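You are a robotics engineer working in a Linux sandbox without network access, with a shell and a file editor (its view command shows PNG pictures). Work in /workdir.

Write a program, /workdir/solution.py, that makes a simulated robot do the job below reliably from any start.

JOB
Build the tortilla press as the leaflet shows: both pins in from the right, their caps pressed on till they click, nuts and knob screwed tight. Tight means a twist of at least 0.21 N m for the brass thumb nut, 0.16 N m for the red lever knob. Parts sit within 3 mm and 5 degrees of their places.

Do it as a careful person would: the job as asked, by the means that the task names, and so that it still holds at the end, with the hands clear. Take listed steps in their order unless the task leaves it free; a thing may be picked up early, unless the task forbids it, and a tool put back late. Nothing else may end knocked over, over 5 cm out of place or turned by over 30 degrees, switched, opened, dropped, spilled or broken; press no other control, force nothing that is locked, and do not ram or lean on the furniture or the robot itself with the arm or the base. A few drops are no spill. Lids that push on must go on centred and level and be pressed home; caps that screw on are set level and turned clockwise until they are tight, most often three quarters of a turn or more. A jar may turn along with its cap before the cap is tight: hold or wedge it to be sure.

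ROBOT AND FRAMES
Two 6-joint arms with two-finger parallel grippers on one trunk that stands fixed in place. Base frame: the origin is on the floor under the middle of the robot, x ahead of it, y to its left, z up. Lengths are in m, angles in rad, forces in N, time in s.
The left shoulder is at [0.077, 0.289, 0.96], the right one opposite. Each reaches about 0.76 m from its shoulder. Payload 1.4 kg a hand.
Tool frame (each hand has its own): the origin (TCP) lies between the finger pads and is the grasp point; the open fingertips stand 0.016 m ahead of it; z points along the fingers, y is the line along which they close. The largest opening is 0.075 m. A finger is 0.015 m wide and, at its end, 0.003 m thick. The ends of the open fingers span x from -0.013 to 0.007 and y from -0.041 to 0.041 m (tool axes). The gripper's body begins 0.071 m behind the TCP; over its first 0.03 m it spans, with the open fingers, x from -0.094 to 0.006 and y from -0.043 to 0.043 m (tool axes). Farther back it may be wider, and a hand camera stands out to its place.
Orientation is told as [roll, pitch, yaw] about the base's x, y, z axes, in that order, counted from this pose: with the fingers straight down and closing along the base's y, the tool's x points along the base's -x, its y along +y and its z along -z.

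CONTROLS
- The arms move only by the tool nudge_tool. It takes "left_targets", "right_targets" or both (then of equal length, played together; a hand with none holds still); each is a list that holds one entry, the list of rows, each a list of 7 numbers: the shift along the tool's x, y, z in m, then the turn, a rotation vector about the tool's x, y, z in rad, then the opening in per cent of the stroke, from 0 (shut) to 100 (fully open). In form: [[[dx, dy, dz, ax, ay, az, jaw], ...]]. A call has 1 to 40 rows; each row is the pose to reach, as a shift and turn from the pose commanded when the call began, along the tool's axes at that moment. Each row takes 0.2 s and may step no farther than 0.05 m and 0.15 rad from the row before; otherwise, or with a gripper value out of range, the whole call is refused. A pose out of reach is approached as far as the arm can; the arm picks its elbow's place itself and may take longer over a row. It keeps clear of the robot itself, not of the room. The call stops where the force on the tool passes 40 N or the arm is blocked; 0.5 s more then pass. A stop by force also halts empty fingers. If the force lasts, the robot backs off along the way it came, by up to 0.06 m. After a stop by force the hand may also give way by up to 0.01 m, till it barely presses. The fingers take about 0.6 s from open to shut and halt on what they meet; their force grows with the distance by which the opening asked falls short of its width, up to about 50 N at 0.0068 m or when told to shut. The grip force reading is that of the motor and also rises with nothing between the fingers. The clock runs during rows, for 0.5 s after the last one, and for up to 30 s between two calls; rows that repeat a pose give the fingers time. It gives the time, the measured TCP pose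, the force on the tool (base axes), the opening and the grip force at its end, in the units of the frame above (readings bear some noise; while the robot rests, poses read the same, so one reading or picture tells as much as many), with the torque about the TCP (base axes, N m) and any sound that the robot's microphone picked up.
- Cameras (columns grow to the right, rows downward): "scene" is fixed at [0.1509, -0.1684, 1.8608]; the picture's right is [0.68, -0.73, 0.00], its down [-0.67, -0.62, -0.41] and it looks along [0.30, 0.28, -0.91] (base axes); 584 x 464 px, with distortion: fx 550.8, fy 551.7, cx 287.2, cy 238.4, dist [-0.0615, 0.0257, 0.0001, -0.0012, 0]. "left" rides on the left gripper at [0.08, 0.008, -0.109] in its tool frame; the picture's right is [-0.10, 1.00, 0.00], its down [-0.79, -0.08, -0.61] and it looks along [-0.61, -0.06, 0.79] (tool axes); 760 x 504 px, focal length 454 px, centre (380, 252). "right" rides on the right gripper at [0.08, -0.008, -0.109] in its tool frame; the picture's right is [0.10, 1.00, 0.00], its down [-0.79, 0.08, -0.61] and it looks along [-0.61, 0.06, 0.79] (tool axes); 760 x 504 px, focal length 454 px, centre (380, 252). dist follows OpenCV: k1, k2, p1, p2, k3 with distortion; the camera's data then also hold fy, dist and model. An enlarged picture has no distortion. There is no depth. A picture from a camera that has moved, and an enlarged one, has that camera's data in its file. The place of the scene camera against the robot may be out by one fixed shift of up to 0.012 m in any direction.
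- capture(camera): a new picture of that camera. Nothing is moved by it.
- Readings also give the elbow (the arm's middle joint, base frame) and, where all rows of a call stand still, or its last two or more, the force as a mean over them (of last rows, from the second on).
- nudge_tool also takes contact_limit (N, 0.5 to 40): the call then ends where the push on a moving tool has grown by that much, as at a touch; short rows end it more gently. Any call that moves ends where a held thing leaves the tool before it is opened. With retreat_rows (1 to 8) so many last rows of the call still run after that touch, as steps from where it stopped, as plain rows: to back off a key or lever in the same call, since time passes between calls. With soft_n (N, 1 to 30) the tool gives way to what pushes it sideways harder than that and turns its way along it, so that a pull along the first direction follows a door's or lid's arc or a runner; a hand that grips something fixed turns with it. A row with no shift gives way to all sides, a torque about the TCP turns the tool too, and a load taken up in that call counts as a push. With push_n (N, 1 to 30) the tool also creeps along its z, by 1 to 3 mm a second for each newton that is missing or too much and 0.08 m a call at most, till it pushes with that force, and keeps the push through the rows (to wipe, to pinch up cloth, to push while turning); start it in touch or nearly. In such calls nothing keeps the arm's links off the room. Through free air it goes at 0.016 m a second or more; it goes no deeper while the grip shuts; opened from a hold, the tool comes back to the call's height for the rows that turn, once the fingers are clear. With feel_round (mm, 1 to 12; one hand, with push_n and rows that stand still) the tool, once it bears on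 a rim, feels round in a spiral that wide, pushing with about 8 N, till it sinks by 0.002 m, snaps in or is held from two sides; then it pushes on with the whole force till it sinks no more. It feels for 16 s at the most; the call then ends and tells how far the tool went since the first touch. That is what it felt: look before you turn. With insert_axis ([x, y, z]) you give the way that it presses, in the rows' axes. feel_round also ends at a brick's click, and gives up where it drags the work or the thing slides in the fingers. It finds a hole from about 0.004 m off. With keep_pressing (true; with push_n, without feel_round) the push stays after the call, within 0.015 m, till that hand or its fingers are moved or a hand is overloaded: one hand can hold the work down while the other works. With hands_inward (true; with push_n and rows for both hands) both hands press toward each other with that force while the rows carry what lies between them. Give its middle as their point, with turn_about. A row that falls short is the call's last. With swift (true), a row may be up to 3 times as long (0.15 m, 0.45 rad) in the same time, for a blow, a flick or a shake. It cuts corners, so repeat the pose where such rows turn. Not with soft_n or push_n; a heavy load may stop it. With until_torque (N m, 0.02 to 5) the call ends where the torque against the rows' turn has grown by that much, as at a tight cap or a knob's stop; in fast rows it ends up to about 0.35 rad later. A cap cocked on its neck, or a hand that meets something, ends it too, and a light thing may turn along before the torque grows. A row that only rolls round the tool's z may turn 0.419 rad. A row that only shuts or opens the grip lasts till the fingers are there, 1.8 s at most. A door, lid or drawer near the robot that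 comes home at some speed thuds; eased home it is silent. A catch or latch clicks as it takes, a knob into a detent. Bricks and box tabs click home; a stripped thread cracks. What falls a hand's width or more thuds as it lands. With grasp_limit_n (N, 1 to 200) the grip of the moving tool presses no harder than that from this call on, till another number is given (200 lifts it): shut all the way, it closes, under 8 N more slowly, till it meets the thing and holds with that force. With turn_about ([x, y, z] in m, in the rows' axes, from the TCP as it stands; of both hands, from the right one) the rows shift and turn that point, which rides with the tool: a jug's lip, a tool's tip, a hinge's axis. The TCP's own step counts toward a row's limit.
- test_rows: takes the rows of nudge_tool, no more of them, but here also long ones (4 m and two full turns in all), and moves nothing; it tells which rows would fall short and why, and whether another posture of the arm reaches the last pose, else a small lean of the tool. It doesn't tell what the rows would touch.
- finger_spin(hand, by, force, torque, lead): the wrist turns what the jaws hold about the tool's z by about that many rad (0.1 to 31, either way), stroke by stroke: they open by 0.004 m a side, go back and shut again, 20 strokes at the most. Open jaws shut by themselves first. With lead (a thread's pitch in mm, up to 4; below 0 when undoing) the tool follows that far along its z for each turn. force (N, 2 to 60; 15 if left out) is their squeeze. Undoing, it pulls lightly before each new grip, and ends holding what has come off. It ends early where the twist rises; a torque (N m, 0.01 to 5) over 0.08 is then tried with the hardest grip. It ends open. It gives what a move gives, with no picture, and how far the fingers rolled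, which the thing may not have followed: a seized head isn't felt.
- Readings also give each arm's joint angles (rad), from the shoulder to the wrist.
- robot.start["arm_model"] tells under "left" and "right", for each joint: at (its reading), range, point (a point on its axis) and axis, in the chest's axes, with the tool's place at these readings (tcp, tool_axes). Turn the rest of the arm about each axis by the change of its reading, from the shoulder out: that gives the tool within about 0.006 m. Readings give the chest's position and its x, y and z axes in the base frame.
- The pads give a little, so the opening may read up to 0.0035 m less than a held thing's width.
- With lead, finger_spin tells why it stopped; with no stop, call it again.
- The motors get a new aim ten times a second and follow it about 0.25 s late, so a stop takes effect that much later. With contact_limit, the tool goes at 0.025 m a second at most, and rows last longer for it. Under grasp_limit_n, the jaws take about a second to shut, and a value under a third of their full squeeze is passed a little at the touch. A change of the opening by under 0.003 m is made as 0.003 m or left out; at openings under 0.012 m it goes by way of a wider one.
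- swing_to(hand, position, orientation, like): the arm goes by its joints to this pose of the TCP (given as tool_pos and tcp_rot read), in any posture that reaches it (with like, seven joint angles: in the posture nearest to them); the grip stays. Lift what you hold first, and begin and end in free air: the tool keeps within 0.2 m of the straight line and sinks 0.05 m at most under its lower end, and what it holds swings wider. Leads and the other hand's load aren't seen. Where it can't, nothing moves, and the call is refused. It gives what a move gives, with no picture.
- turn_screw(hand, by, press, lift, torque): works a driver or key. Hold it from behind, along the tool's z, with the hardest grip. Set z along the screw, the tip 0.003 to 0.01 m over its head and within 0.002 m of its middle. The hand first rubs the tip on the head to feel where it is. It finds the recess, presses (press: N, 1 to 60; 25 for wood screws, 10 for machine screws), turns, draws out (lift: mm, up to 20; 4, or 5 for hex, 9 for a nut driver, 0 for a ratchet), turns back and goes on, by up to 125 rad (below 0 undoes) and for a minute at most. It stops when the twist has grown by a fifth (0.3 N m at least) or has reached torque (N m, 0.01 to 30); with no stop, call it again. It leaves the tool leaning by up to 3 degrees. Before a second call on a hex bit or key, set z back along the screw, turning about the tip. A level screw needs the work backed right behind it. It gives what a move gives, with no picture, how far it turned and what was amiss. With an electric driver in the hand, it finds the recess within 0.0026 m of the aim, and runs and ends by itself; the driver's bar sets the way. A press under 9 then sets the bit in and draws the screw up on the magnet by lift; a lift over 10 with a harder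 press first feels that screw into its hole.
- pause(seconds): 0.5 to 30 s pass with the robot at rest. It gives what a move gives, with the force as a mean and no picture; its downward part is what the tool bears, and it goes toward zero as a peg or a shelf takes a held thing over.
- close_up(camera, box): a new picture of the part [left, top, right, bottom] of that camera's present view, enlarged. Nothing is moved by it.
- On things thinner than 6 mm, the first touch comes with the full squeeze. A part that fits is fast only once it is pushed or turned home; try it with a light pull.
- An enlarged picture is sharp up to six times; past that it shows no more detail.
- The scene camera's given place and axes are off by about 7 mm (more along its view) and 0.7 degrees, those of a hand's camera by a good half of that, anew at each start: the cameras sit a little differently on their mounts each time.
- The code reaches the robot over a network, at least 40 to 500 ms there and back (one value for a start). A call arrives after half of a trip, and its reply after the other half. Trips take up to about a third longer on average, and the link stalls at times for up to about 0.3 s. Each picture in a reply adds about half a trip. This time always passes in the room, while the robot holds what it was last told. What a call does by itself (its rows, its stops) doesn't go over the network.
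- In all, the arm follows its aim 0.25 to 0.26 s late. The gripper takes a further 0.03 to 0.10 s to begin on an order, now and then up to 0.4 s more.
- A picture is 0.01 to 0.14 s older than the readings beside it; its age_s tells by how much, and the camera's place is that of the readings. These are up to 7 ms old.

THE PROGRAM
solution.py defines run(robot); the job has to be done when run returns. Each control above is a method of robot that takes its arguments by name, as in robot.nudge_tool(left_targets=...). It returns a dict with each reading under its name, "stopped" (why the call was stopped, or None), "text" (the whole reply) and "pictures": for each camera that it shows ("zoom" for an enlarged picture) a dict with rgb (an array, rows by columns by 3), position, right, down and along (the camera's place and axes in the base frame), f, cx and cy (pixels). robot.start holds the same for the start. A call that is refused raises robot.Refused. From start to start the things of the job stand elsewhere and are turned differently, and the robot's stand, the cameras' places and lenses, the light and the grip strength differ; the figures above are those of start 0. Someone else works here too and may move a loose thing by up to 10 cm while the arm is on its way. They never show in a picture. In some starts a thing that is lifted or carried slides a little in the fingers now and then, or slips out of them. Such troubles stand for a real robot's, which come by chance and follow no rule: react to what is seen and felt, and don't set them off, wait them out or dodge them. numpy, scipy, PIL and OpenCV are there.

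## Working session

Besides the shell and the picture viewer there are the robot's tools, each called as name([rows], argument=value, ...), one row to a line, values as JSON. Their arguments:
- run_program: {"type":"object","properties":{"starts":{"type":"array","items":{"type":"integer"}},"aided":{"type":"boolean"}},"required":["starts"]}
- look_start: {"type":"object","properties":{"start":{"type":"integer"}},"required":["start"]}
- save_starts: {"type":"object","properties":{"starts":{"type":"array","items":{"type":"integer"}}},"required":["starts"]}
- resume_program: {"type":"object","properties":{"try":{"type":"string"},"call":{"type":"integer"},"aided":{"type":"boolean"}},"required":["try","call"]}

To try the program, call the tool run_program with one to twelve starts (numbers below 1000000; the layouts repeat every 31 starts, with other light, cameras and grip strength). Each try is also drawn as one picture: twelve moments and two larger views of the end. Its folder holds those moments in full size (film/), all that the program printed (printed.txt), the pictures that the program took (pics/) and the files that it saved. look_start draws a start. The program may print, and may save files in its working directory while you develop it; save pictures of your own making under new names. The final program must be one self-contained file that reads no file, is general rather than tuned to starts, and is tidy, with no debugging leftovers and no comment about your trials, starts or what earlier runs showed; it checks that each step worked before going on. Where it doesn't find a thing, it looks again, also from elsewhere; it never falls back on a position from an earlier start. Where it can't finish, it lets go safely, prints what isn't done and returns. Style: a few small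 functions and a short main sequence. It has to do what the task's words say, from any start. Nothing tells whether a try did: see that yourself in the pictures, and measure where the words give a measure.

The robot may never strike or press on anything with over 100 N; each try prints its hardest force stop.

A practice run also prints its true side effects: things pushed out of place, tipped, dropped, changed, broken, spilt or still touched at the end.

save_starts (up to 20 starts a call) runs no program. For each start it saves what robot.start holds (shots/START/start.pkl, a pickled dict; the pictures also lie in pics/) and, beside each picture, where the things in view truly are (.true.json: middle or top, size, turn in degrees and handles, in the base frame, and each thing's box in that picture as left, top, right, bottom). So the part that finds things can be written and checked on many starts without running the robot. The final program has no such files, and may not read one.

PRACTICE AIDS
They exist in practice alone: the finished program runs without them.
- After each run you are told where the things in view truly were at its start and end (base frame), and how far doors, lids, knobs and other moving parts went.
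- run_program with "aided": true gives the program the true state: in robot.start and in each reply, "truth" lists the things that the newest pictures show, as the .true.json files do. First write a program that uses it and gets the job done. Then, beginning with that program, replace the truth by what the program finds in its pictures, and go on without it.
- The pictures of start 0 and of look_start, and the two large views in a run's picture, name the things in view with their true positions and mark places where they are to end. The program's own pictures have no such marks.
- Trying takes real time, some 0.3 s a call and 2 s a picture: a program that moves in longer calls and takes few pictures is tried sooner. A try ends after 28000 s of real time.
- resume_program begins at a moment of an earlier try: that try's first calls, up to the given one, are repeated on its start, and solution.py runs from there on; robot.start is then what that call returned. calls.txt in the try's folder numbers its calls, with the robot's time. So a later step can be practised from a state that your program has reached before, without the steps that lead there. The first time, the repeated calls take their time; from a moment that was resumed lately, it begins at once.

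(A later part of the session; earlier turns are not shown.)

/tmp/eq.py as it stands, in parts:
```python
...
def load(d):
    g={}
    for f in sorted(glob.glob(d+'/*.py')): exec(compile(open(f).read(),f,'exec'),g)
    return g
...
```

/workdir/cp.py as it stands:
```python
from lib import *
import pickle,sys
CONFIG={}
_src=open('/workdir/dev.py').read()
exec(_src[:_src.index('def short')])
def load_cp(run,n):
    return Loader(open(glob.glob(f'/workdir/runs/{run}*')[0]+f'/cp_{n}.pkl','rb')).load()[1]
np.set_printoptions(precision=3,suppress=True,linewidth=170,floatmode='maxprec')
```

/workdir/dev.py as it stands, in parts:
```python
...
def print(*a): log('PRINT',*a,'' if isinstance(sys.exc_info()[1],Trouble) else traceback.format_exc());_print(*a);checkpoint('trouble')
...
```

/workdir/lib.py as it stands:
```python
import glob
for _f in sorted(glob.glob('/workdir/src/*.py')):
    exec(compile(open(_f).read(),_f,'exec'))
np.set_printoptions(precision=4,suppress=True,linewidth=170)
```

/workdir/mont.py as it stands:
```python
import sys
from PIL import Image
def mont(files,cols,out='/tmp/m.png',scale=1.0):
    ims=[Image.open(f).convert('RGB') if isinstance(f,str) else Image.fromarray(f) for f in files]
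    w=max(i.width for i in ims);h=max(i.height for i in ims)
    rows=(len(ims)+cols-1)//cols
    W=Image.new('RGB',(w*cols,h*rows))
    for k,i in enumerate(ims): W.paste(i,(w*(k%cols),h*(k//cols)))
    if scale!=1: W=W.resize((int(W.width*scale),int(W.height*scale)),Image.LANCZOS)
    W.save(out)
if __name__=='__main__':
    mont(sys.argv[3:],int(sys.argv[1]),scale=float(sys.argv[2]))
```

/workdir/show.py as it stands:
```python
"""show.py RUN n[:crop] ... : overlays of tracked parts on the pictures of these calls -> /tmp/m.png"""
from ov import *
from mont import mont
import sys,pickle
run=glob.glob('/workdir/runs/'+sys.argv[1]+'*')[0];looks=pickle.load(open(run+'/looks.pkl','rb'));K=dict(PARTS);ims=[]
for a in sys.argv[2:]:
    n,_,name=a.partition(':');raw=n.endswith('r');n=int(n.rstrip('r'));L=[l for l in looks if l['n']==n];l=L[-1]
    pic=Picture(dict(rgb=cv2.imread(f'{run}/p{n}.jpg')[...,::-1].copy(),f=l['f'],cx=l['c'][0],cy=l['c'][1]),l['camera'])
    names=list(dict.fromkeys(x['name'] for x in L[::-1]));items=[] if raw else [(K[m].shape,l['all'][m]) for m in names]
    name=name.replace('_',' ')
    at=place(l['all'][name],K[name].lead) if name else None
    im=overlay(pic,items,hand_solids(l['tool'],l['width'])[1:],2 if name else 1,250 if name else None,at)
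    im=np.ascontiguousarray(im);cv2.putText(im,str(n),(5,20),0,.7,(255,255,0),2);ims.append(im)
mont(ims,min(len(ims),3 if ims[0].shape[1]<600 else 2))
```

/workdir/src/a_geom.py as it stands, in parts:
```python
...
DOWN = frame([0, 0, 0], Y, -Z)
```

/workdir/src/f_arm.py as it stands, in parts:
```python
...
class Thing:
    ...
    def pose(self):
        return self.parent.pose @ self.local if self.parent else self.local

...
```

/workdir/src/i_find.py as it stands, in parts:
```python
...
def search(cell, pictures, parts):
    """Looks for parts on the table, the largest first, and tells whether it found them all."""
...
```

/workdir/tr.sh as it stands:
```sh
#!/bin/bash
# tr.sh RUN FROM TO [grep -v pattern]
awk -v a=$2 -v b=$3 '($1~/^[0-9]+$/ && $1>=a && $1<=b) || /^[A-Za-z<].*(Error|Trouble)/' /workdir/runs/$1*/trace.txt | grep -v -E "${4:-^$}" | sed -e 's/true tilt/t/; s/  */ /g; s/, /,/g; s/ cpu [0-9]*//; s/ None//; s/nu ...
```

```bash
cd /workdir && cat > t_.py <<'E'
from cp import *
import re
from collections import defaultdict
H=defaultdict(list)
for run in sorted(glob.glob('runs/033_*')):
    calls={c[0]:c for c in pickle.load(open(run+'/calls.pkl','rb'))}
    part=None;held=False;prev=None;top=None
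    for line in open(run+'/trace.txt'):
        w=line.split()
        if len(w)<4 or not w[0].isdigit(): continue
        if w[2]=='>' and w[3]=='pick_up': part=' '.join(w[4:-1])
        if w[2]=='>' and w[3]=='carry': held=True;zs=[];side=w[4][8:-1]
        if w[2]=='.' and w[3]=='nudge':
            c=calls[int(w[0])]
            if held and side+'_targets' in c[2]:
                T=pose(prev[side+'_tool_pos'],Rotation.from_euler('xyz',prev[side+'_tcp_rot']).as_rotvec())@DOWN
                zs+=[(T@pose(r[:3],r[3:6]))[:3,3] for r in c[2][side+'_targets'][0]]
            prev=c[3]
        if held and w[2]=='>' and w[3] in('peck','watch','align','let_go','free_hands','regrasp'):
            held=False
            if zs: zs=np.array(zs);H[part.split()[-1] if 'pin' not in part else part].append((zs[:,2].max()-.74,zs[-1,2]-.74,len(zs),zs[:,0].min()))
for k,v in H.items():
    v=np.array(v);print(k,len(v),'top',np.sort(v[:,0]).round(2),'end',np.median(v[:,1]).round(2),'rows',np.median(v[:,2]),'minx',v[:,3].min().round(2))
E
OMP_NUM_THREADS=1 python t_.py; cat sim.py | head -120; cat sims.sh
```

```text
plate 14 top [0.12 0.15 0.15 0.15 0.16 0.16 0.16 0.17 0.2  0.2  0.23 0.24 0.27 0.28] end 0.12 rows 19.5 minx 0.42
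fork 29 top [0.18 0.18 0.18 0.18 0.18 0.18 0.19 0.19 0.19 0.19 0.19 0.2  0.2  0.21 0.22 0.22 0.22 0.22 0.22 0.23 0.25 0.25 0.26 0.27 0.27 0.27 0.28 0.32 0.62] end 0.16 rows 27.0 minx 0.31
long pin 12 top [0.11 0.14 0.15 0.15 0.15 0.16 0.16 0.16 0.2  0.23 0.23 0.24] end 0.05 rows 17.0 minx 0.41
cap 46 top [0.1  0.1  0.1  0.11 0.11 0.12 0.12 0.12 0.13 0.13 0.13 0.14 0.15 0.15 0.15 0.15 0.15 0.15 0.16 0.16 0.17 0.17 0.17 0.17 0.17 0.17 0.18 0.19 0.19 0.2  0.2  0.21 0.21
 0.22 0.23 0.24 0.24 0.24 0.24 0.26 0.27 0.28 0.3  0.31 0.38 0.45] end 0.05 rows 32.0 minx 0.27
block 12 top [0.12 0.12 0.13 0.14 0.14 0.15 0.18 0.23 0.23 0.25 0.3  0.32] end 0.12 rows 30.5 minx 0.28
nut 28 top [0.1  0.11 0.11 0.11 0.11 0.12 0.12 0.15 0.16 0.17 0.17 0.18 0.2  0.2  0.21 0.21 0.21 0.21 0.22 0.23 0.24 0.25 0.25 0.25 0.25 0.27 0.28 0.3 ] end 0.11 rows 30.0 minx 0.23
lever 13 top [0.17 0.17 0.17 0.2  0.21 0.21 0.24 0.26 0.28 0.28 0.29 0.29 0.3 ] end 0.17 rows 26.0 minx 0.35
short pin 13 top [0.11 0.12 0.12 0.12 0.12 0.12 0.12 0.12 0.15 0.16 0.18 0.2  0.23] end 0.12 rows 15.0 minx 0.31
knob 16 top [0.12 0.15 0.18 0.18 0.19 0.21 0.22 0.23 0.23 0.23 0.23 0.26 0.26 0.28 0.31 0.63] end 0.18 rows 32.0 minx 0.24
"""sim.py layouts... : dry run of the whole job with an ideal robot (no physics, no pictures). layout+100*k = perturbed."""
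from tpaint import *
import sys,time,traceback,lib
G=vars(lib)
NAMES={'press base':['base'],'pressing plate':['plate'],'pressure block':['block'],'lever fork':['fork'],'press lever':['lever'],'long pin':['long pin'],'short pin':['short pin'],'red pin cap':['first cap','second cap'],'brass thumb nut':['first nut','second nut'],'red lever knob':['knob']}
class Fake: pass
class S: out=[];t=0;cell=None;verbose=False;hits=set()
def note(x):
    S.out.append(x)
    if S.verbose: print(x,flush=True)
def follow(self,path,jaw=None,push=np.zeros(6),rest=1):
    path=np.array(path);cell=S.cell;S.t+=.2*(len(path)+rest)+.7
    if room(path-self.errors[0]).min()<min(.07,room(self.q)-.01): note(f'!reach {room(path-self.errors[0]).min():.2f}');raise FellShort('stopped')
    if jaw is not None: self.jaw=jaw;self.width=jaw if jaw else self.grasp.width-.001
    if len(path)>1:
        solids=[s for s in cell.around(self)]
        if self.grasp and not self.held: solids=[s for s in solids if not any(s[0] is p.kind.shape and p.known and norm(p.middle-self.pose[:3,3])<p.kind.shape.radius+.02 and p.kind.is_round for p in cell.parts.values())]
        gap=clearance(self,path[::2],self.width,solids)[:,0].min()
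        if gap<-.005: note(f'!hit{gap*1e3:.0f}:'+sys._getframe(1).f_code.co_name+'<'+sys._getframe(2).f_code.co_name)
    self.errors[1:]=0;self.q=path[-1]-self.errors[0];self.correct(np.zeros(24));self.push=push;self.target=path[-1];self.force=np.zeros(3)
Arm.follow=follow;Arm.anchor=lambda self:None;Arm.picture=lambda self,focus=None,reach=0:View(self.camera.pose)
class F: pass
def track(cell,arm,picture,thing,shape=None):
    fit=Fit.__new__(Fit);e=fit.edges=Edges(picture,thing.kind.shape,thing.pose,blockers(cell,arm,thing))
    fit.hidden=len(e.at)<20;fit.good=not fit.hidden
    if fit.good:
        rates=adjoint(inv(thing.pose))@(thing.rates()-arm.camera.rates());rates[5]*=not thing.kind.is_round
        fit.trust=.75*e.trust;fit.found=np.zeros(len(e.at))
        cell.belief.update(rates,*fit.evidence())
    return fit
def tilt(arm): return f"{np.degrees(np.arccos(min(1,-arm.pose[2,2]))):.0f}"
def wrap_fn(name,after):
    f=G[name]
    def g(*a,**k):
        r=f(*a,**k);after(r,*a);return r
    G[name]=g
def put_down(cell,station):
    arm,part=station.arm,station.arm.held
    T=station.poses[-1]@G['carry'](cell,station);arm.move(T@inv(part.local));note(f'>{tilt(arm)}@'+','.join(f'{x*1e3:.0f}' for x in place(inv(cell.base.pose),part.middle)));G['let_go'](cell,arm)
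def snap(cell,arm,seat): G['peck'](cell,arm,seat.short(.005));arm.move(seat.tool(0));arm.clicks+=1;note(f'brace{tilt(arm.partner)}')
_stroke=G['stroke']
def stroke(arm,seat,angle,turn):
    _stroke(arm,seat,angle,turn);return .6*(seat.offset()[2]<1e-5)
def survey(cell):
    for arm in cell.arms[::-1]: park(cell,arm)
    cell.floor=BOARD
def hunt(cell,part,near): raise Trouble('lost '+part.name)
G.update(track=track,recheck=lambda *a:False,way_round=lambda *a:2,put_down=put_down,snap=snap,stroke=stroke,survey=survey,hunt=hunt,print=lambda *a:note('\n   !!'+' '.join(a)+('' if isinstance(sys.exc_info()[1],Trouble) else traceback.format_exc()[-600:])))
wrap_fn('take_hold',lambda r,cell,arm,part,*a:note(f'{part.name[0]}{part.name[-3:]}:{arm.side[0].upper()}{tilt(arm)}'))
wrap_fn('align',lambda r,cell,arm,seat,*a:note(f'={tilt(arm)}~{seat.doubt()*1e3:.1f}'))
wrap_fn('aim_camera',lambda r,*a:r or note('noview'))
wrap_fn('verify',lambda r,*a:note('|'))
_go=G['go_back']
def go_back(cell,arm,part,angle,first):
    if not S.out[-1].startswith('sw'): note(f'sw{first-angle:.1f}')
    _go(cell,arm,part,angle,first)
G['go_back']=go_back
def make(n):
    s=n%100;rng=np.random.default_rng(n)
    r=Fake();r.start=pickle.load(open(f'shots/{s}/start.pkl','rb'));cell=Cell(r);left={k:list(v) for k,v in NAMES.items()}
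    big=n>=100
    for arm in cell.arms: arm.errors[0]+=rng.normal(size=6)*Arm.DOUBTS[0]*big;arm.correct(np.zeros(24))
    shift=pose(rng.normal(size=3)*[.012,.015,0]*big)
    for t in truth(s):
        if left.get(t['name']):
            k,P=from_truth(t);part=cell.parts[left[t['name']].pop(0)]
            if big: P=shift@(spin(Z,rng.normal()*.06,t['centre']) if k not in CRADLES else np.eye(4))@P
            if k is KNOB and big: P=spin(Z,rng.uniform(0,6.3),place(P,k.shape.middle))@P
            part.attach(None,P,part_spread(k,P,5,3))
    cell.origin=np.r_[cell.base.middle[:2],TABLE]
    return cell
def play(n):
    S.cell=cell=make(n);S.out=[];S.t=0;t0=time.process_time();G['Cell']=lambda robot:cell
    missing=[p.name for p in cell.parts.values() if not p.known]
    if missing: note(f'MISSING {missing}')
    try: G['run'](None)
    except Exception: note(traceback.format_exc()[-700:])
    return f'{n} {"OK" if len(cell.built)==12 else "FAIL"} cpu{time.process_time()-t0:.0f} t{S.t:.0f} '+' '.join(S.out)
def upto(n,k):
    """cell with the first k steps taken as done"""
    S.cell=cell=make(n);cell.floor=BOARD;S.out=[]
    for arm in cell.arms: follow(arm,[np.array([.7*np.sign(SHOULDER[arm.side][1]),-.1,0,-.3,0,0])])
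    for name,mate,local,force,join in STEPS[:k]:
        p=cell.parts[name]
        if not p.cradled: cell.spots.append(spot_under(p))
        else: cell.cradles.append((CRADLES[p.kind],p.pose))
        p.cradled=False;p.attach(cell.parts[mate],cell.parts[mate].pose@local,spread(.5,.3));cell.built.append(p);cell.seats[p]=Seat(p,cell.parts[mate],local,force);cell.arms[0].clicks+=p.kind is CAP
    name,mate,local,force,join=STEPS[k]
    return cell,Seat(cell.parts[name],cell.parts[mate],local,force)
if __name__=='__main__':
    S.verbose='-v' in sys.argv
    for n in [int(a) for a in sys.argv[1:] if a.isdigit()]: print(play(n),flush=True)
#!/bin/bash
# sims.sh OUT layouts... : dry runs on two cores
cd /workdir; export OMP_NUM_THREADS=1; out=$1; shift; rm -f $out
printf '%s\n' "$@" | xargs -P ${P:-2} -n 1 nice python sim.py >> $out 2>&1
```

```bash
cd /workdir && grep -h -E "held thing left|slipped" runs/0[23][0-9]_*/trace.txt /dev/null | cut -c1-120 | head -5; for r in runs/029_* runs/030_* runs/033_*; do grep -n -E "held thing left" $r/trace.txt | while read l; do n=$(echo "$l" | cut -d: -f1); echo "$r $(head -$n $r/trace.txt | grep '> pick_up' | tail -1 | cut -c1-70 | sed 's/  */ /g') || $(echo $l | cut -d: -f2- | cut -c1-40) $(echo $l | grep -o 'row [0-9]*')"; done; done
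```

```text
 484 1080.5    . nudge l 2  w0.0 g43.4 F[0.9, -0.7, 1.9] T[0.05, -0.04, 0.01] STOP stopped in row 2 (left hand): the hel
 657 1555.8    . nudge l 40 {'grasp_limit_n': 15.567974452554745} w0.0 g42.6 F[0.6, -0.1, 1.1] T[0.0, -0.02, -0.01] STOP
 677 1607.0    . nudge l 29 {'grasp_limit_n': 9.963503649635037} w18.6 g5.1 F[-3.0, -2.2, 6.3] T[-0.05, 0.03, 0.09] STOP
 727 1770.4    . nudge l 40 {'grasp_limit_n': 24.32496008211679} w4.8 g0.0 F[1.7, -2.4, -0.9] T[0.13, 0.09, 0.08] STOP s
 748 1822.2    . nudge l 30 {'grasp_limit_n': 9.963503649635037} w0.0 g19.4 F[-0.2, 0.6, 1.0] T[-0.01, -0.05, 0.01] STOP
runs/029_start32  982 1798.5 > pick_up second nut station(left) || 1254 2344.0 . nudge l 6 w0.0 g37.4 F[-1. row 5
row 5
runs/029_start32  982 1798.5 > pick_up second nut station(left) || 1315 2468.6 . nudge l 2 w0.0 g41.2 F[0.5 row 2
row 2
runs/029_start32  982 1798.5 > pick_up second nut station(left) || 1347 2531.0 . nudge l 4 w0.0 g41.0 F[-3. row 4
row 4
runs/029_start32  982 1798.5 > pick_up second nut station(left) || 1381 2604.4 . nudge l 4 w0.0 g39.2 F[-1. row 3
row 3
runs/029_start39  48 162.9 > pick_up plate station(left) ||  56 176.4 . nudge l 4 w0.0 g12.9 F[-0.8, row 4
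row 4
runs/029_start39  419 1035.0 > pick_up fork station(left) ||  430 1061.4 . nudge l 29 w0.0 g40.5 F[1. row 23
row 23
runs/029_start44  345 783.6 > pick_up block station(left) ||  356 800.5 . nudge l 40 w0.0 g35.2 F[0.4 row 6
row 6
runs/030_start65  25 102.1 > pick_up plate station(left) ||  36 123.1 . nudge l 22 w0.0 g41.4 F[1.6, row 6
row 6
runs/030_start65  108 305.1 > pick_up fork station(right) ||  121 328.8 . nudge r 21 w0.0 g37.2 F[3.4 row 5
row 5
runs/033_start16 1314 3277.9 > pick_up knob station(right) || 1326 3298.7 . nudge r 40 w0.0 g43.3 F[-1 row 16
row 16
runs/033_start17  25 106.3 > pick_up plate station(left) ||  34 124.2 . nudge l 4 w0.0 g0.0 F[2.7, 0 row 4
row 4
runs/033_start17  429 1071.0 > pick_up first nut station(left) ||  441 1105.5 . nudge l 34 w0.0 g36.2 F[2. row 6
row 6
runs/033_start22 1156 2927.1 > pick_up knob station(right) || 1169 2952.0 . nudge r 25 w0.0 g38.1 F[0. row 23
row 23
runs/033_start25  25 98.1 > pick_up plate station(left) ||  35 114.6 . nudge l 4 w0.0 g40.7 F[0.9,  row 4
row 4
```

View /workdir/runs/033_start16/film/09_3408s.png

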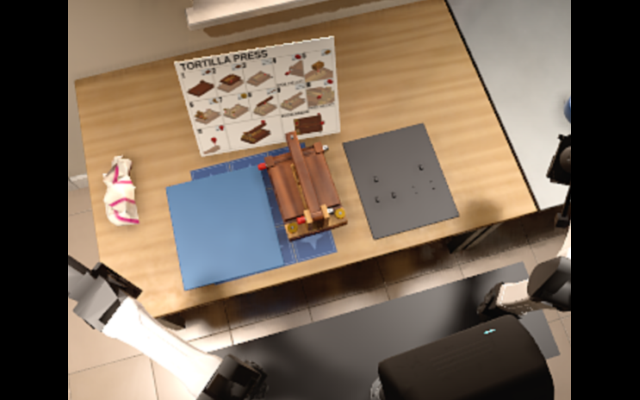

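```bash
cd /workdir && W=170 ./tr.sh 033_start25 1105 1175 'see [lr] (base|plate|long|first|second|block|fork|short)|park' | head -130
```

```text
1105 2830.4 < inspect True
1105 2830.4 < verify offset [-0.4 0.3 -0.2] turn [-0.1 -0.0 -0.0]
1105 2830.4 < do_step offset [-0.4 0.3 -0.2] turn [-0.1 -0.0 -0.0]
1105 2830.4 == checkpoint do_step
1105 2830.4 > do_step seat of knob
1105 2830.4 > screw_on seat of knob
1105 2830.4 > place_part seat of knob
1105 2830.4 > fetch knob
1105 2830.4 > locate knob
1105 2830.4 > inspect knob
1106 2838.7 . l 35 w33.6 g0.1 F[-0.1,0.14,-0.77] T[0.01,-0.02,-0.03] 
1107 2843.7 . r 19 w34.6 g0.0 F[0.18,0.09,0.7] T[0.03,0.02,0.02] 
1108 2843.7 > recheck right knob
1108 2843.7 < recheck False
1108 2843.7 see r knob n89 sh0.72 m0.62 [ 0.2 -5.1 -2.7] [-0.9 -1.0 0.0] 
1109 2853.3 . r 34 w34.6 g0.0 F[-0.05,0.19,0.4] T[-0.01,0.01,0.0] 
1110 2853.3 > recheck right knob
1110 2853.3 < recheck False
1110 2853.3 see r knob n105 sh0.73 m0.67 [-0.0 -0.2 1.1] [-0.9 1.7 0.0] 
1110 2853.3 < inspect True
1110 2853.3 < locate
1110 2853.3 > make_room knob [,,]
1110 2853.3 > plan_fetch knob [station(left),station(right)]
1110 2853.3 < plan_fetch [[[station(right),station(right)],]]
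1110 2853.3 < make_room [[[station(right),station(right)],]]
1110 2853.3 > pick_up knob station(right)
1110 2853.3 > take_hold right knob
1111 2862.7 . r 38 w49.7 g0.1 F[0.3,0.05,0.08] T[-0.01,-0.02,0.01] 
1112 2862.7 see r knob n100 sh0.73 m0.69 [-0.4 0.4 0.6] [-0.1 0.6 0.0] 
1113 2864.4 . r 3 w49.7 g0.1 F[-0.1,0.1,-0.3] T[0.02,0.01,-0.01] 
1114 2865.5 . r 2 w49.7 g0.0 F[-1.4,0.1,-0.5] T[-0.02,0.02,0.01] 
1114 2865.5 settled 0.8
1115 2865.5 see r knob n88 sh0.74 m0.68 [0.9 0.3 0.9] [0.1 0.4 0.0] 
1116 2867.0 . r 2 w49.7 g0.1 F[0.1,-0.3,0.3] T[0.02,0.02,-0.04] 
1116 2867.0 settled 0.8
1117 2868.5 . r 4 w31.9 g57.9 F[-0.52,-0.31,1.53] T[0.0,-0.05,-0.02] 
1118 2869.8 . r 3 w31.9 g58.3 F[-0.3,-1.2,-1.3] T[-0.04,0.01,0.0] 
1119 2871.3 . r 4 w31.9 g57.5 F[0.1,0.3,-0.4] T[0.0,0.01,0.0] 
1119 2871.3 < fetch station(right)
1119 2871.3 > carry station(right)
1120 2871.3 see r knob n101 sh0.60 m0.59 [ 0.5 0.8 -1.2] [ 1.8 -0.2 -0.0] 
1121 2880.7 . r 40 w31.9 g58.0 F[-1.2,-1.2,-0.2] T[-0.04,0.03,0.0] 
1122 2881.6 . r 1 w31.9 g57.9 F[-0.93,-1.0,0.22] T[-0.01,0.0,-0.01] 
1122 2881.6 < carry
1122 2881.6 > peck right seat of knob
1122 2881.6 > align right seat of knob 2
1123 2881.6 see r lever n109 sh0.66 m0.49 [-0.8 -0.2 -0.7] [-0.2 0.1 0.1] 
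1123 2881.6 see r knob n62 sh0.69 m0.61 [2.4 0.2 0.1] [ 0.4 -2.8 -0.0] 
1123 2881.6 > watch right seat of knob
1124 2888.3 . l 21 w33.6 g0.0 F[-0.04,0.06,0.59] T[0.0,0.01,0.01] 
1125 2888.3 see l lever n172 sh0.70 m0.62 [-0.9 0.1 -0.0] [ 0.1 -0.1 -0.1] 
1125 2888.3 NOT l knob n69 sh0.45 m0.25 [0.9 0.1 0.8] [ 0.1 -1.3 -0.0] 
1125 2888.3 < watch [lever] offset [ 3.4 2.0 28.6] turn [ 0.4 -2.5 -0.0]
1126 2889.9 . r 2 w31.9 g58.1 F[-0.8,-1.4,-0.7] T[0.03,0.01,0.03] 
1127 2891.0 . r 2 w31.9 g57.5 F[0.7,0.3,0.1] T[0.0,-0.02,0.03] 
1127 2891.0 settled 0.7
1127 2891.0 > watch right seat of knob
1128 2898.5 . l 28 w33.6 g0.0 F[1.29,-0.21,0.47] T[0.01,0.03,-0.05] 
1129 2898.5 see l lever n126 sh0.79 m0.66 [-0.4 0.3 -0.3] [ 0.1 -0.1 -0.2] 
1129 2898.5 NOT l knob n47 sh0.51 m0.28 [-0.8 -0.4 1.1] [-0.1 2.4 0.0] 
1129 2898.5 < watch offset [ 0.2 0.4 13.6] turn [-0.1 0.2 -0.0]
1130 2900.2 . r 2 w31.9 g58.2 F[0.5,2.1,-0.1] T[0.0,-0.02,-0.01] 
1131 2901.3 . r 2 w31.9 g57.7 F[-0.6,-0.2,-1.0] T[0.02,-0.01,-0.03] 
1131 2901.3 settled 0.7
1131 2901.3 > watch right seat of knob
1132 2911.1 . l 40 w33.6 g0.1 F[0.6,0.5,-0.2] T[0.03,-0.02,-0.02] 
1133 2912.2 . l 2 w33.6 g0.1 F[0.32,0.0,0.06] T[0.03,0.0,-0.01] 
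1134 2912.2 see l lever n152 sh0.75 m0.64 [ 0.1 0.0 -0.9] [ 0.4 -0.0 -0.1] 
1134 2912.2 NOT l knob n31 sh0.49 m0.16 [ 2.2 -0.5 1.9] [ 0.1 -0.8 0.0] 
1134 2912.2 < watch [base,plate,block,lever] offset [ 1.0 -0.0 15.2] turn [-0.1 0.1 0.1]
1135 2913.8 . r 2 w31.9 g58.3 F[-1.0,-0.4,-0.4] T[-0.01,0.02,-0.01] 
1136 2915.0 . r 2 w31.9 g58.2 F[1.3,0.4,0.0] T[0.0,-0.01,-0.02] 
1137 2916.0 . r 2 w31.9 g57.6 F[1.3,0.9,-0.3] T[-0.01,0.0,-0.02] 
1137 2916.0 settled 1.0
1137 2916.0 > watch right seat of knob
1138 2920.3 . l 12 w33.6 g0.1 F[-0.78,-0.53,-0.21] T[0.02,0.01,0.01] 
1139 2920.3 see l lever n159 sh0.74 m0.60 [ 0.0 -0.0 -0.6] [ 0.2 -0.0 -0.0] 
1139 2920.3 NOT l knob n35 sh0.49 m0.18 [-0.8 0.4 -0.7] [-0.0 0.7 -0.0] 
1139 2920.3 < watch [base,plate,block,lever] offset [ 0.1 -0.3 13.9] turn [-0.2 0.0 0.0]
1140 2921.9 . r 2 w31.9 g58.2 F[1.2,1.2,-0.9] T[-0.01,0.0,0.0] 
1140 2921.9 settled 0.7
1140 2921.9 < align offset [ 0.1 -0.3 14.0] turn [-0.2 0.0 0.0]
1141 2923.0 . r 2 w31.9 g58.5 F[0.4,0.0,0.3] T[-0.01,-0.01,0.0] 
1142 2924.1 . r 2 w31.9 g58.1 F[1.3,0.6,0.3] T[-0.04,0.04,-0.02] 
1143 2925.2 . r 2 w31.9 g57.8 F[1.0,0.2,0.0] T[-0.03,-0.02,-0.02] 
1144 2926.3 . r 2 w31.9 g57.9 F[-0.5,-0.5,0.0] T[0.0,-0.01,0.0] 
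1144 2926.3 settled 0.6
1144 2926.3 > drive right seat of knob
1145 2927.4 . r 2 w31.9 g57.9 F[-1.3,-1.0,0.7] T[0.0,0.06,-0.01] 
1146 2928.4 . r 2 w31.9 g58.2 F[0.3,0.1,0.2] T[-0.03,0.01,0.0] 
1147 2929.6 . r 2 w31.9 g57.8 F[1.2,0.6,1.6] T[-0.01,0.05,-0.02] 
1148 2930.7 . r 2 w31.9 g58.3 F[-0.3,0.1,1.8] T[0.0,0.04,0.02] 
1149 2931.7 . r 2 w31.9 g58.3 F[-0.3,0.8,3.2] T[-0.03,0.04,0.0] 
1149 2931.7 < drive False offset [1.6 0.0 5.5] turn [-0.3 -1.0 0.1]
1150 2931.7 see r lever n104 sh0.74 m0.53 [ 0.7 -0.3 0.1] [-0.2 0.1 -0.3] 
1150 2931.7 see r knob n62 sh0.70 m0.62 [0.4 0.1 0.3] [ 0.1 -0.3 -0.0] 
1151 2933.5 . r 3 w31.9 g57.9 F[2.2,1.8,0.4] T[-0.01,0.03,-0.02] 
1151 2933.5 > align right seat of knob 1
1152 2933.5 see r lever n128 sh0.67 m0.52 [1.4 0.1 0.6] [-0.2 -0.2 -0.1] 
1152 2933.5 see r knob n62 sh0.70 m0.63 [-0.4 -0.0 -0.0] [ 0.2 0.1 -0.0] 
1152 2933.5 > watch right seat of knob
1153 2939.8 . l 20 w33.6 g0.1 F[0.56,0.27,0.69] T[-0.01,0.01,0.01] 
1154 2939.8 see l lever n184 sh0.67 m0.58 [-0.4 0.6 -1.2] [-0.0 -0.3 -0.2] 
1154 2939.8 NOT l knob n60 sh0.43 m0.17 [-1.0 -0.2 0.0] [ 0.1 -1.2 -0.0] 
1154 2939.8 < watch [base,plate,lever] offset [-1.4 0.6 11.1] turn [-0.0 0.2 0.3]
1155 2941.4 . r 2 w31.9 g57.9 F[1.3,0.6,-0.6] T[0.01,0.02,0.01] 
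1155 2941.4 settled 0.8
1155 2941.4 > watch right seat of knob
1156 2945.9 . l 13 w33.6 g0.1 F[1.15,0.62,-0.09] T[-0.01,0.0,0.0] 
1157 2945.9 see l lever n207 sh0.77 m0.61 [-0.1 -0.2 -0.7] [ 0.1 -0.1 -0.1] 
1157 2945.9 NOT l knob n48 sh0.51 m0.26 [-1.0 -0.1 -1.1] [ 0.1 -1.1 -0.0] 
1157 2945.9 < watch [base,plate,block,lever] offset [-0.0 0.7 14.7] turn [-0.1 -0.1 0.3]
1158 2947.6 . r 2 w31.9 g57.8 F[1.0,0.8,-0.1] T[0.0,-0.01,0.01] 
1158 2947.6 settled 0.9
1158 2947.6 > watch right seat of knob
1159 2951.4 . l 10 w33.6 g0.1 F[-0.59,-0.43,0.17] T[0.03,0.03,0.02] 
1160 2951.4 see l lever n184 sh0.75 m0.64 [-0.1 -0.0 -0.5] [ 0.0 -0.1 -0.1] 
1160 2951.4 NOT l knob n55 sh0.47 m0.18 [ 0.0 0.2 -1.5] [ 0.1 -0.8 -0.0] 
1160 2951.4 < watch [base,plate,block,lever] offset [-0.0 0.6 14.9] turn [-0.1 -0.1 0.3]
1161 2953.0 . r 2 w31.9 g57.6 F[0.1,0.4,-0.8] T[0.01,0.01,0.01] 
1161 2953.0 settled 0.9
1161 2953.0 < align offset [-0.0 0.6 14.9] turn [-0.1 -0.1 0.3]
1162 2954.1 . r 2 w31.9 g58.3 F[0.4,0.3,0.0] T[-0.02,0.0,-0.01] 
1162 2954.1 settled 0.7
1162 2954.1 > drive right seat of knob
1163 2955.2 . r 2 w31.9 g58.2 F[0.2,0.0,0.2] T[-0.01,0.02,-0.04] 
1164 2956.3 . r 2 w31.9 g57.9 F[-0.5,0.4,0.5] T[-0.02,0.04,0.02] 
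1165 2957.5 . r 2 w31.9 g58.0 F[-0.3,1.2,1.1] T[0.02,0.02,0.01] 
1166 2958.6 . r 2 w31.9 g58.3 F[-0.7,-0.3,-0.2] T[-0.03,0.01,0.0] 
1167 2959.7 . r 2 w31.9 g57.9 F[0.4,-0.3,0.5] T[0.01,0.01,-0.01] 
```

```bash
cd /workdir && cat > t_.py <<'E'
import glob,re,numpy as np
from collections import defaultdict
np.set_printoptions(precision=2,suppress=True,linewidth=200)
W=defaultdict(list);O=defaultdict(list)
for run in sorted(glob.glob('runs/033_*')+glob.glob('runs/030_*')):
    part=None;inalign=False
    for line in open(run+'/trace.txt'):
        m=re.search(r'> align (\w+) seat of (.*) \d',line)
        if m: side,part=m.groups();inalign=True;seq=[];n0=line.split()[0]
        if inalign:
            if '> watch' in line: seq.append('-')
            m=re.search(r'(see|NOT) (\w) '+part+r' n(\d+) sh([\d.]+) m([-\d.]+)',line)
            if m:
                k=part.split()[-1] if 'pin' not in part else part
                (O if m[2]==side[0] else W)[k].append((int(m[3]),float(m[4]),float(m[5])))
                if m[2]!=side[0]: seq[-1]=('+' if m[1]=='see' else 'N')+m[5][1:]
            if '< align' in line:
                inalign=False
                if not any(s[0]=='+' for s in seq) or sum(s[0]=='N' for s in seq)>0: print(run[5:],n0,part,' '.join(seq))
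for name,D in(('own',O),('watch',W)):
    for k,v in D.items():
        v=np.array(v);print(name,k,len(v),'n',np.percentile(v[:,0],[5,50]),'share',np.percentile(v[:,1],[2,10,50]),'merit',np.percentile(v[:,2],[2,10,25,50]))
E
python t_.py
```

```text
030_start62 335 first cap - -
030_start62 1127 second cap - -
030_start63 283 first cap - -
030_start63 485 first cap - -
030_start63 542 first cap - - - -
030_start63 600 first cap - - - -
030_start64 315 first cap - -
030_start64 1117 second cap - -
030_start65 293 first cap - -
030_start65 1109 second cap - -
030_start67 297 first cap - - - -
030_start67 1086 second cap - -
030_start68 312 first cap - -
030_start68 1037 second cap - -
030_start69 281 first cap - -
030_start69 1163 second cap - -
030_start70 261 first cap - -
030_start70 1837 second cap - -
030_start72 248 first cap - -
030_start72 1003 second cap - -
030_start75 310 first cap - -
030_start75 1277 second cap - -
030_start76 242 first cap - -
030_start76 856 short pin -
030_start76 979 second cap - -
030_start77 248 first cap - - - -
030_start77 1064 second cap - -
033_start16 392 first cap - -
033_start16 1256 second cap - -
033_start17 266 first cap - -
033_start17 1038 second cap - -
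033_start18 313 first cap - -
033_start18 1240 second cap - -
033_start19 284 first cap - -
033_start19 1084 second cap - -
033_start20 247 first cap - -
033_start20 1043 second cap - -
033_start21 274 first cap - -
033_start21 998 second cap - -
033_start22 279 first cap - -
033_start22 1096 second cap - -
033_start23 327 first cap - - - -
033_start23 1203 second cap - -
033_start24 291 first cap - -
033_start24 1004 second cap - -
033_start25 270 first cap - -
033_start25 1050 second cap - -
033_start25 1122 knob N.25 N.28 N.16 N.18
033_start25 1151 knob N.17 N.26 N.18
033_start26 420 first cap - - - -
033_start26 2472 second cap - -
033_start27 253 first cap - -
033_start27 1178 second cap - -
own plate 27 n [337. 364.] share [0.69 0.73 0.75] merit [0.63 0.63 0.64 0.67]
own long pin 24 n [ 94.45 126.5 ] share [0.71 0.75 0.77] merit [0.44 0.45 0.48 0.53]
own cap 91 n [20.5 25. ] share [0.7  0.74 0.78] merit [0.52 0.59 0.63 0.68]
own block 24 n [107.15 123.  ] share [0.72 0.78 0.79] merit [0.54 0.71 0.77 0.79]
own fork 24 n [129.3 422.5] share [0.76 0.77 0.79] merit [0.65 0.68 0.72 0.72]
own nut 51 n [59.5 82. ] share [0.76 0.77 0.78] merit [0.57 0.59 0.61 0.65]
own lever 42 n [ 96.2 172. ] share [0.68 0.73 0.77] merit [0.39 0.45 0.53 0.55]
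own short pin 27 n [35.3 78. ] share [0.6  0.66 0.71] merit [0.45 0.48 0.51 0.53]
own knob 26 n [61.  77.5] share [0.68 0.69 0.72] merit [0.52 0.56 0.6  0.62]
watch plate 64 n [209.75 279.  ] share [0.69 0.72 0.74] merit [0.51 0.53 0.56 0.58]
watch long pin 62 n [117.1 180. ] share [0.69 0.75 0.78] merit [0.48 0.49 0.55 0.58]
watch cap 118 n [49.2 78. ] share [0.72 0.74 0.77] merit [0.56 0.6  0.65 0.68]
watch block 48 n [ 48.2 104.5] share [0.58 0.75 0.79] merit [0.57 0.63 0.68 0.71]
watch fork 47 n [213.3 348. ] share [0.72 0.75 0.78] merit [0.59 0.6  0.65 0.7 ]
watch nut 94 n [23.65 38.  ] share [0.68 0.71 0.77] merit [0.45 0.51 0.58 0.64]
watch lever 71 n [134.5 156. ] share [0.69 0.71 0.75] merit [0.56 0.59 0.62 0.64]
watch short pin 62 n [115.75 160.5 ] share [0.6  0.66 0.75] merit [0.47 0.51 0.54 0.57]
watch knob 53 n [30.2 55. ] share [0.45 0.51 0.73] merit [0.17 0.26 0.61 0.66]
```

```bash
cd /workdir && OMP_NUM_THREADS=1 python show.py 033_start25 1120:knob 1123:knob 1125:knob 1129:knob 1134:knob 1139:knob; cat ov.py | head -30
```

```text
from lib import *
def overlay(pic,items,solids=(),scale=2,crop=None,at=None):
    im=cv2.resize(pic.rgb,None,fx=scale,fy=scale,interpolation=cv2.INTER_CUBIC);U=[]
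    for S,T in items:
        e=Edges(pic,S,T,[s for s in list(solids)+list(items) if s[1] is not T]);U.append(e.pixels)
        for u,v in zip((e.pixels+.5)*scale-.5,pic.edge_score(e.pixels,e.tangents,2)): cv2.circle(im,(int(u[0]*16),int(u[1]*16)),14,(0,255,0) if v>.35 else (255,0,255),-1,cv2.LINE_AA,4)
    if crop:
        c=U[0].mean(0) if at is None and len(U[0]) else pic.project(place(inv(pic.camera),at if at is not None else items[0][1][:3,3]))
        c=np.clip((c*scale).astype(int),crop,np.array(im.shape[1::-1])-crop);im=im[c[1]-crop:c[1]+crop,c[0]-crop:c[0]+crop]
    return im
```

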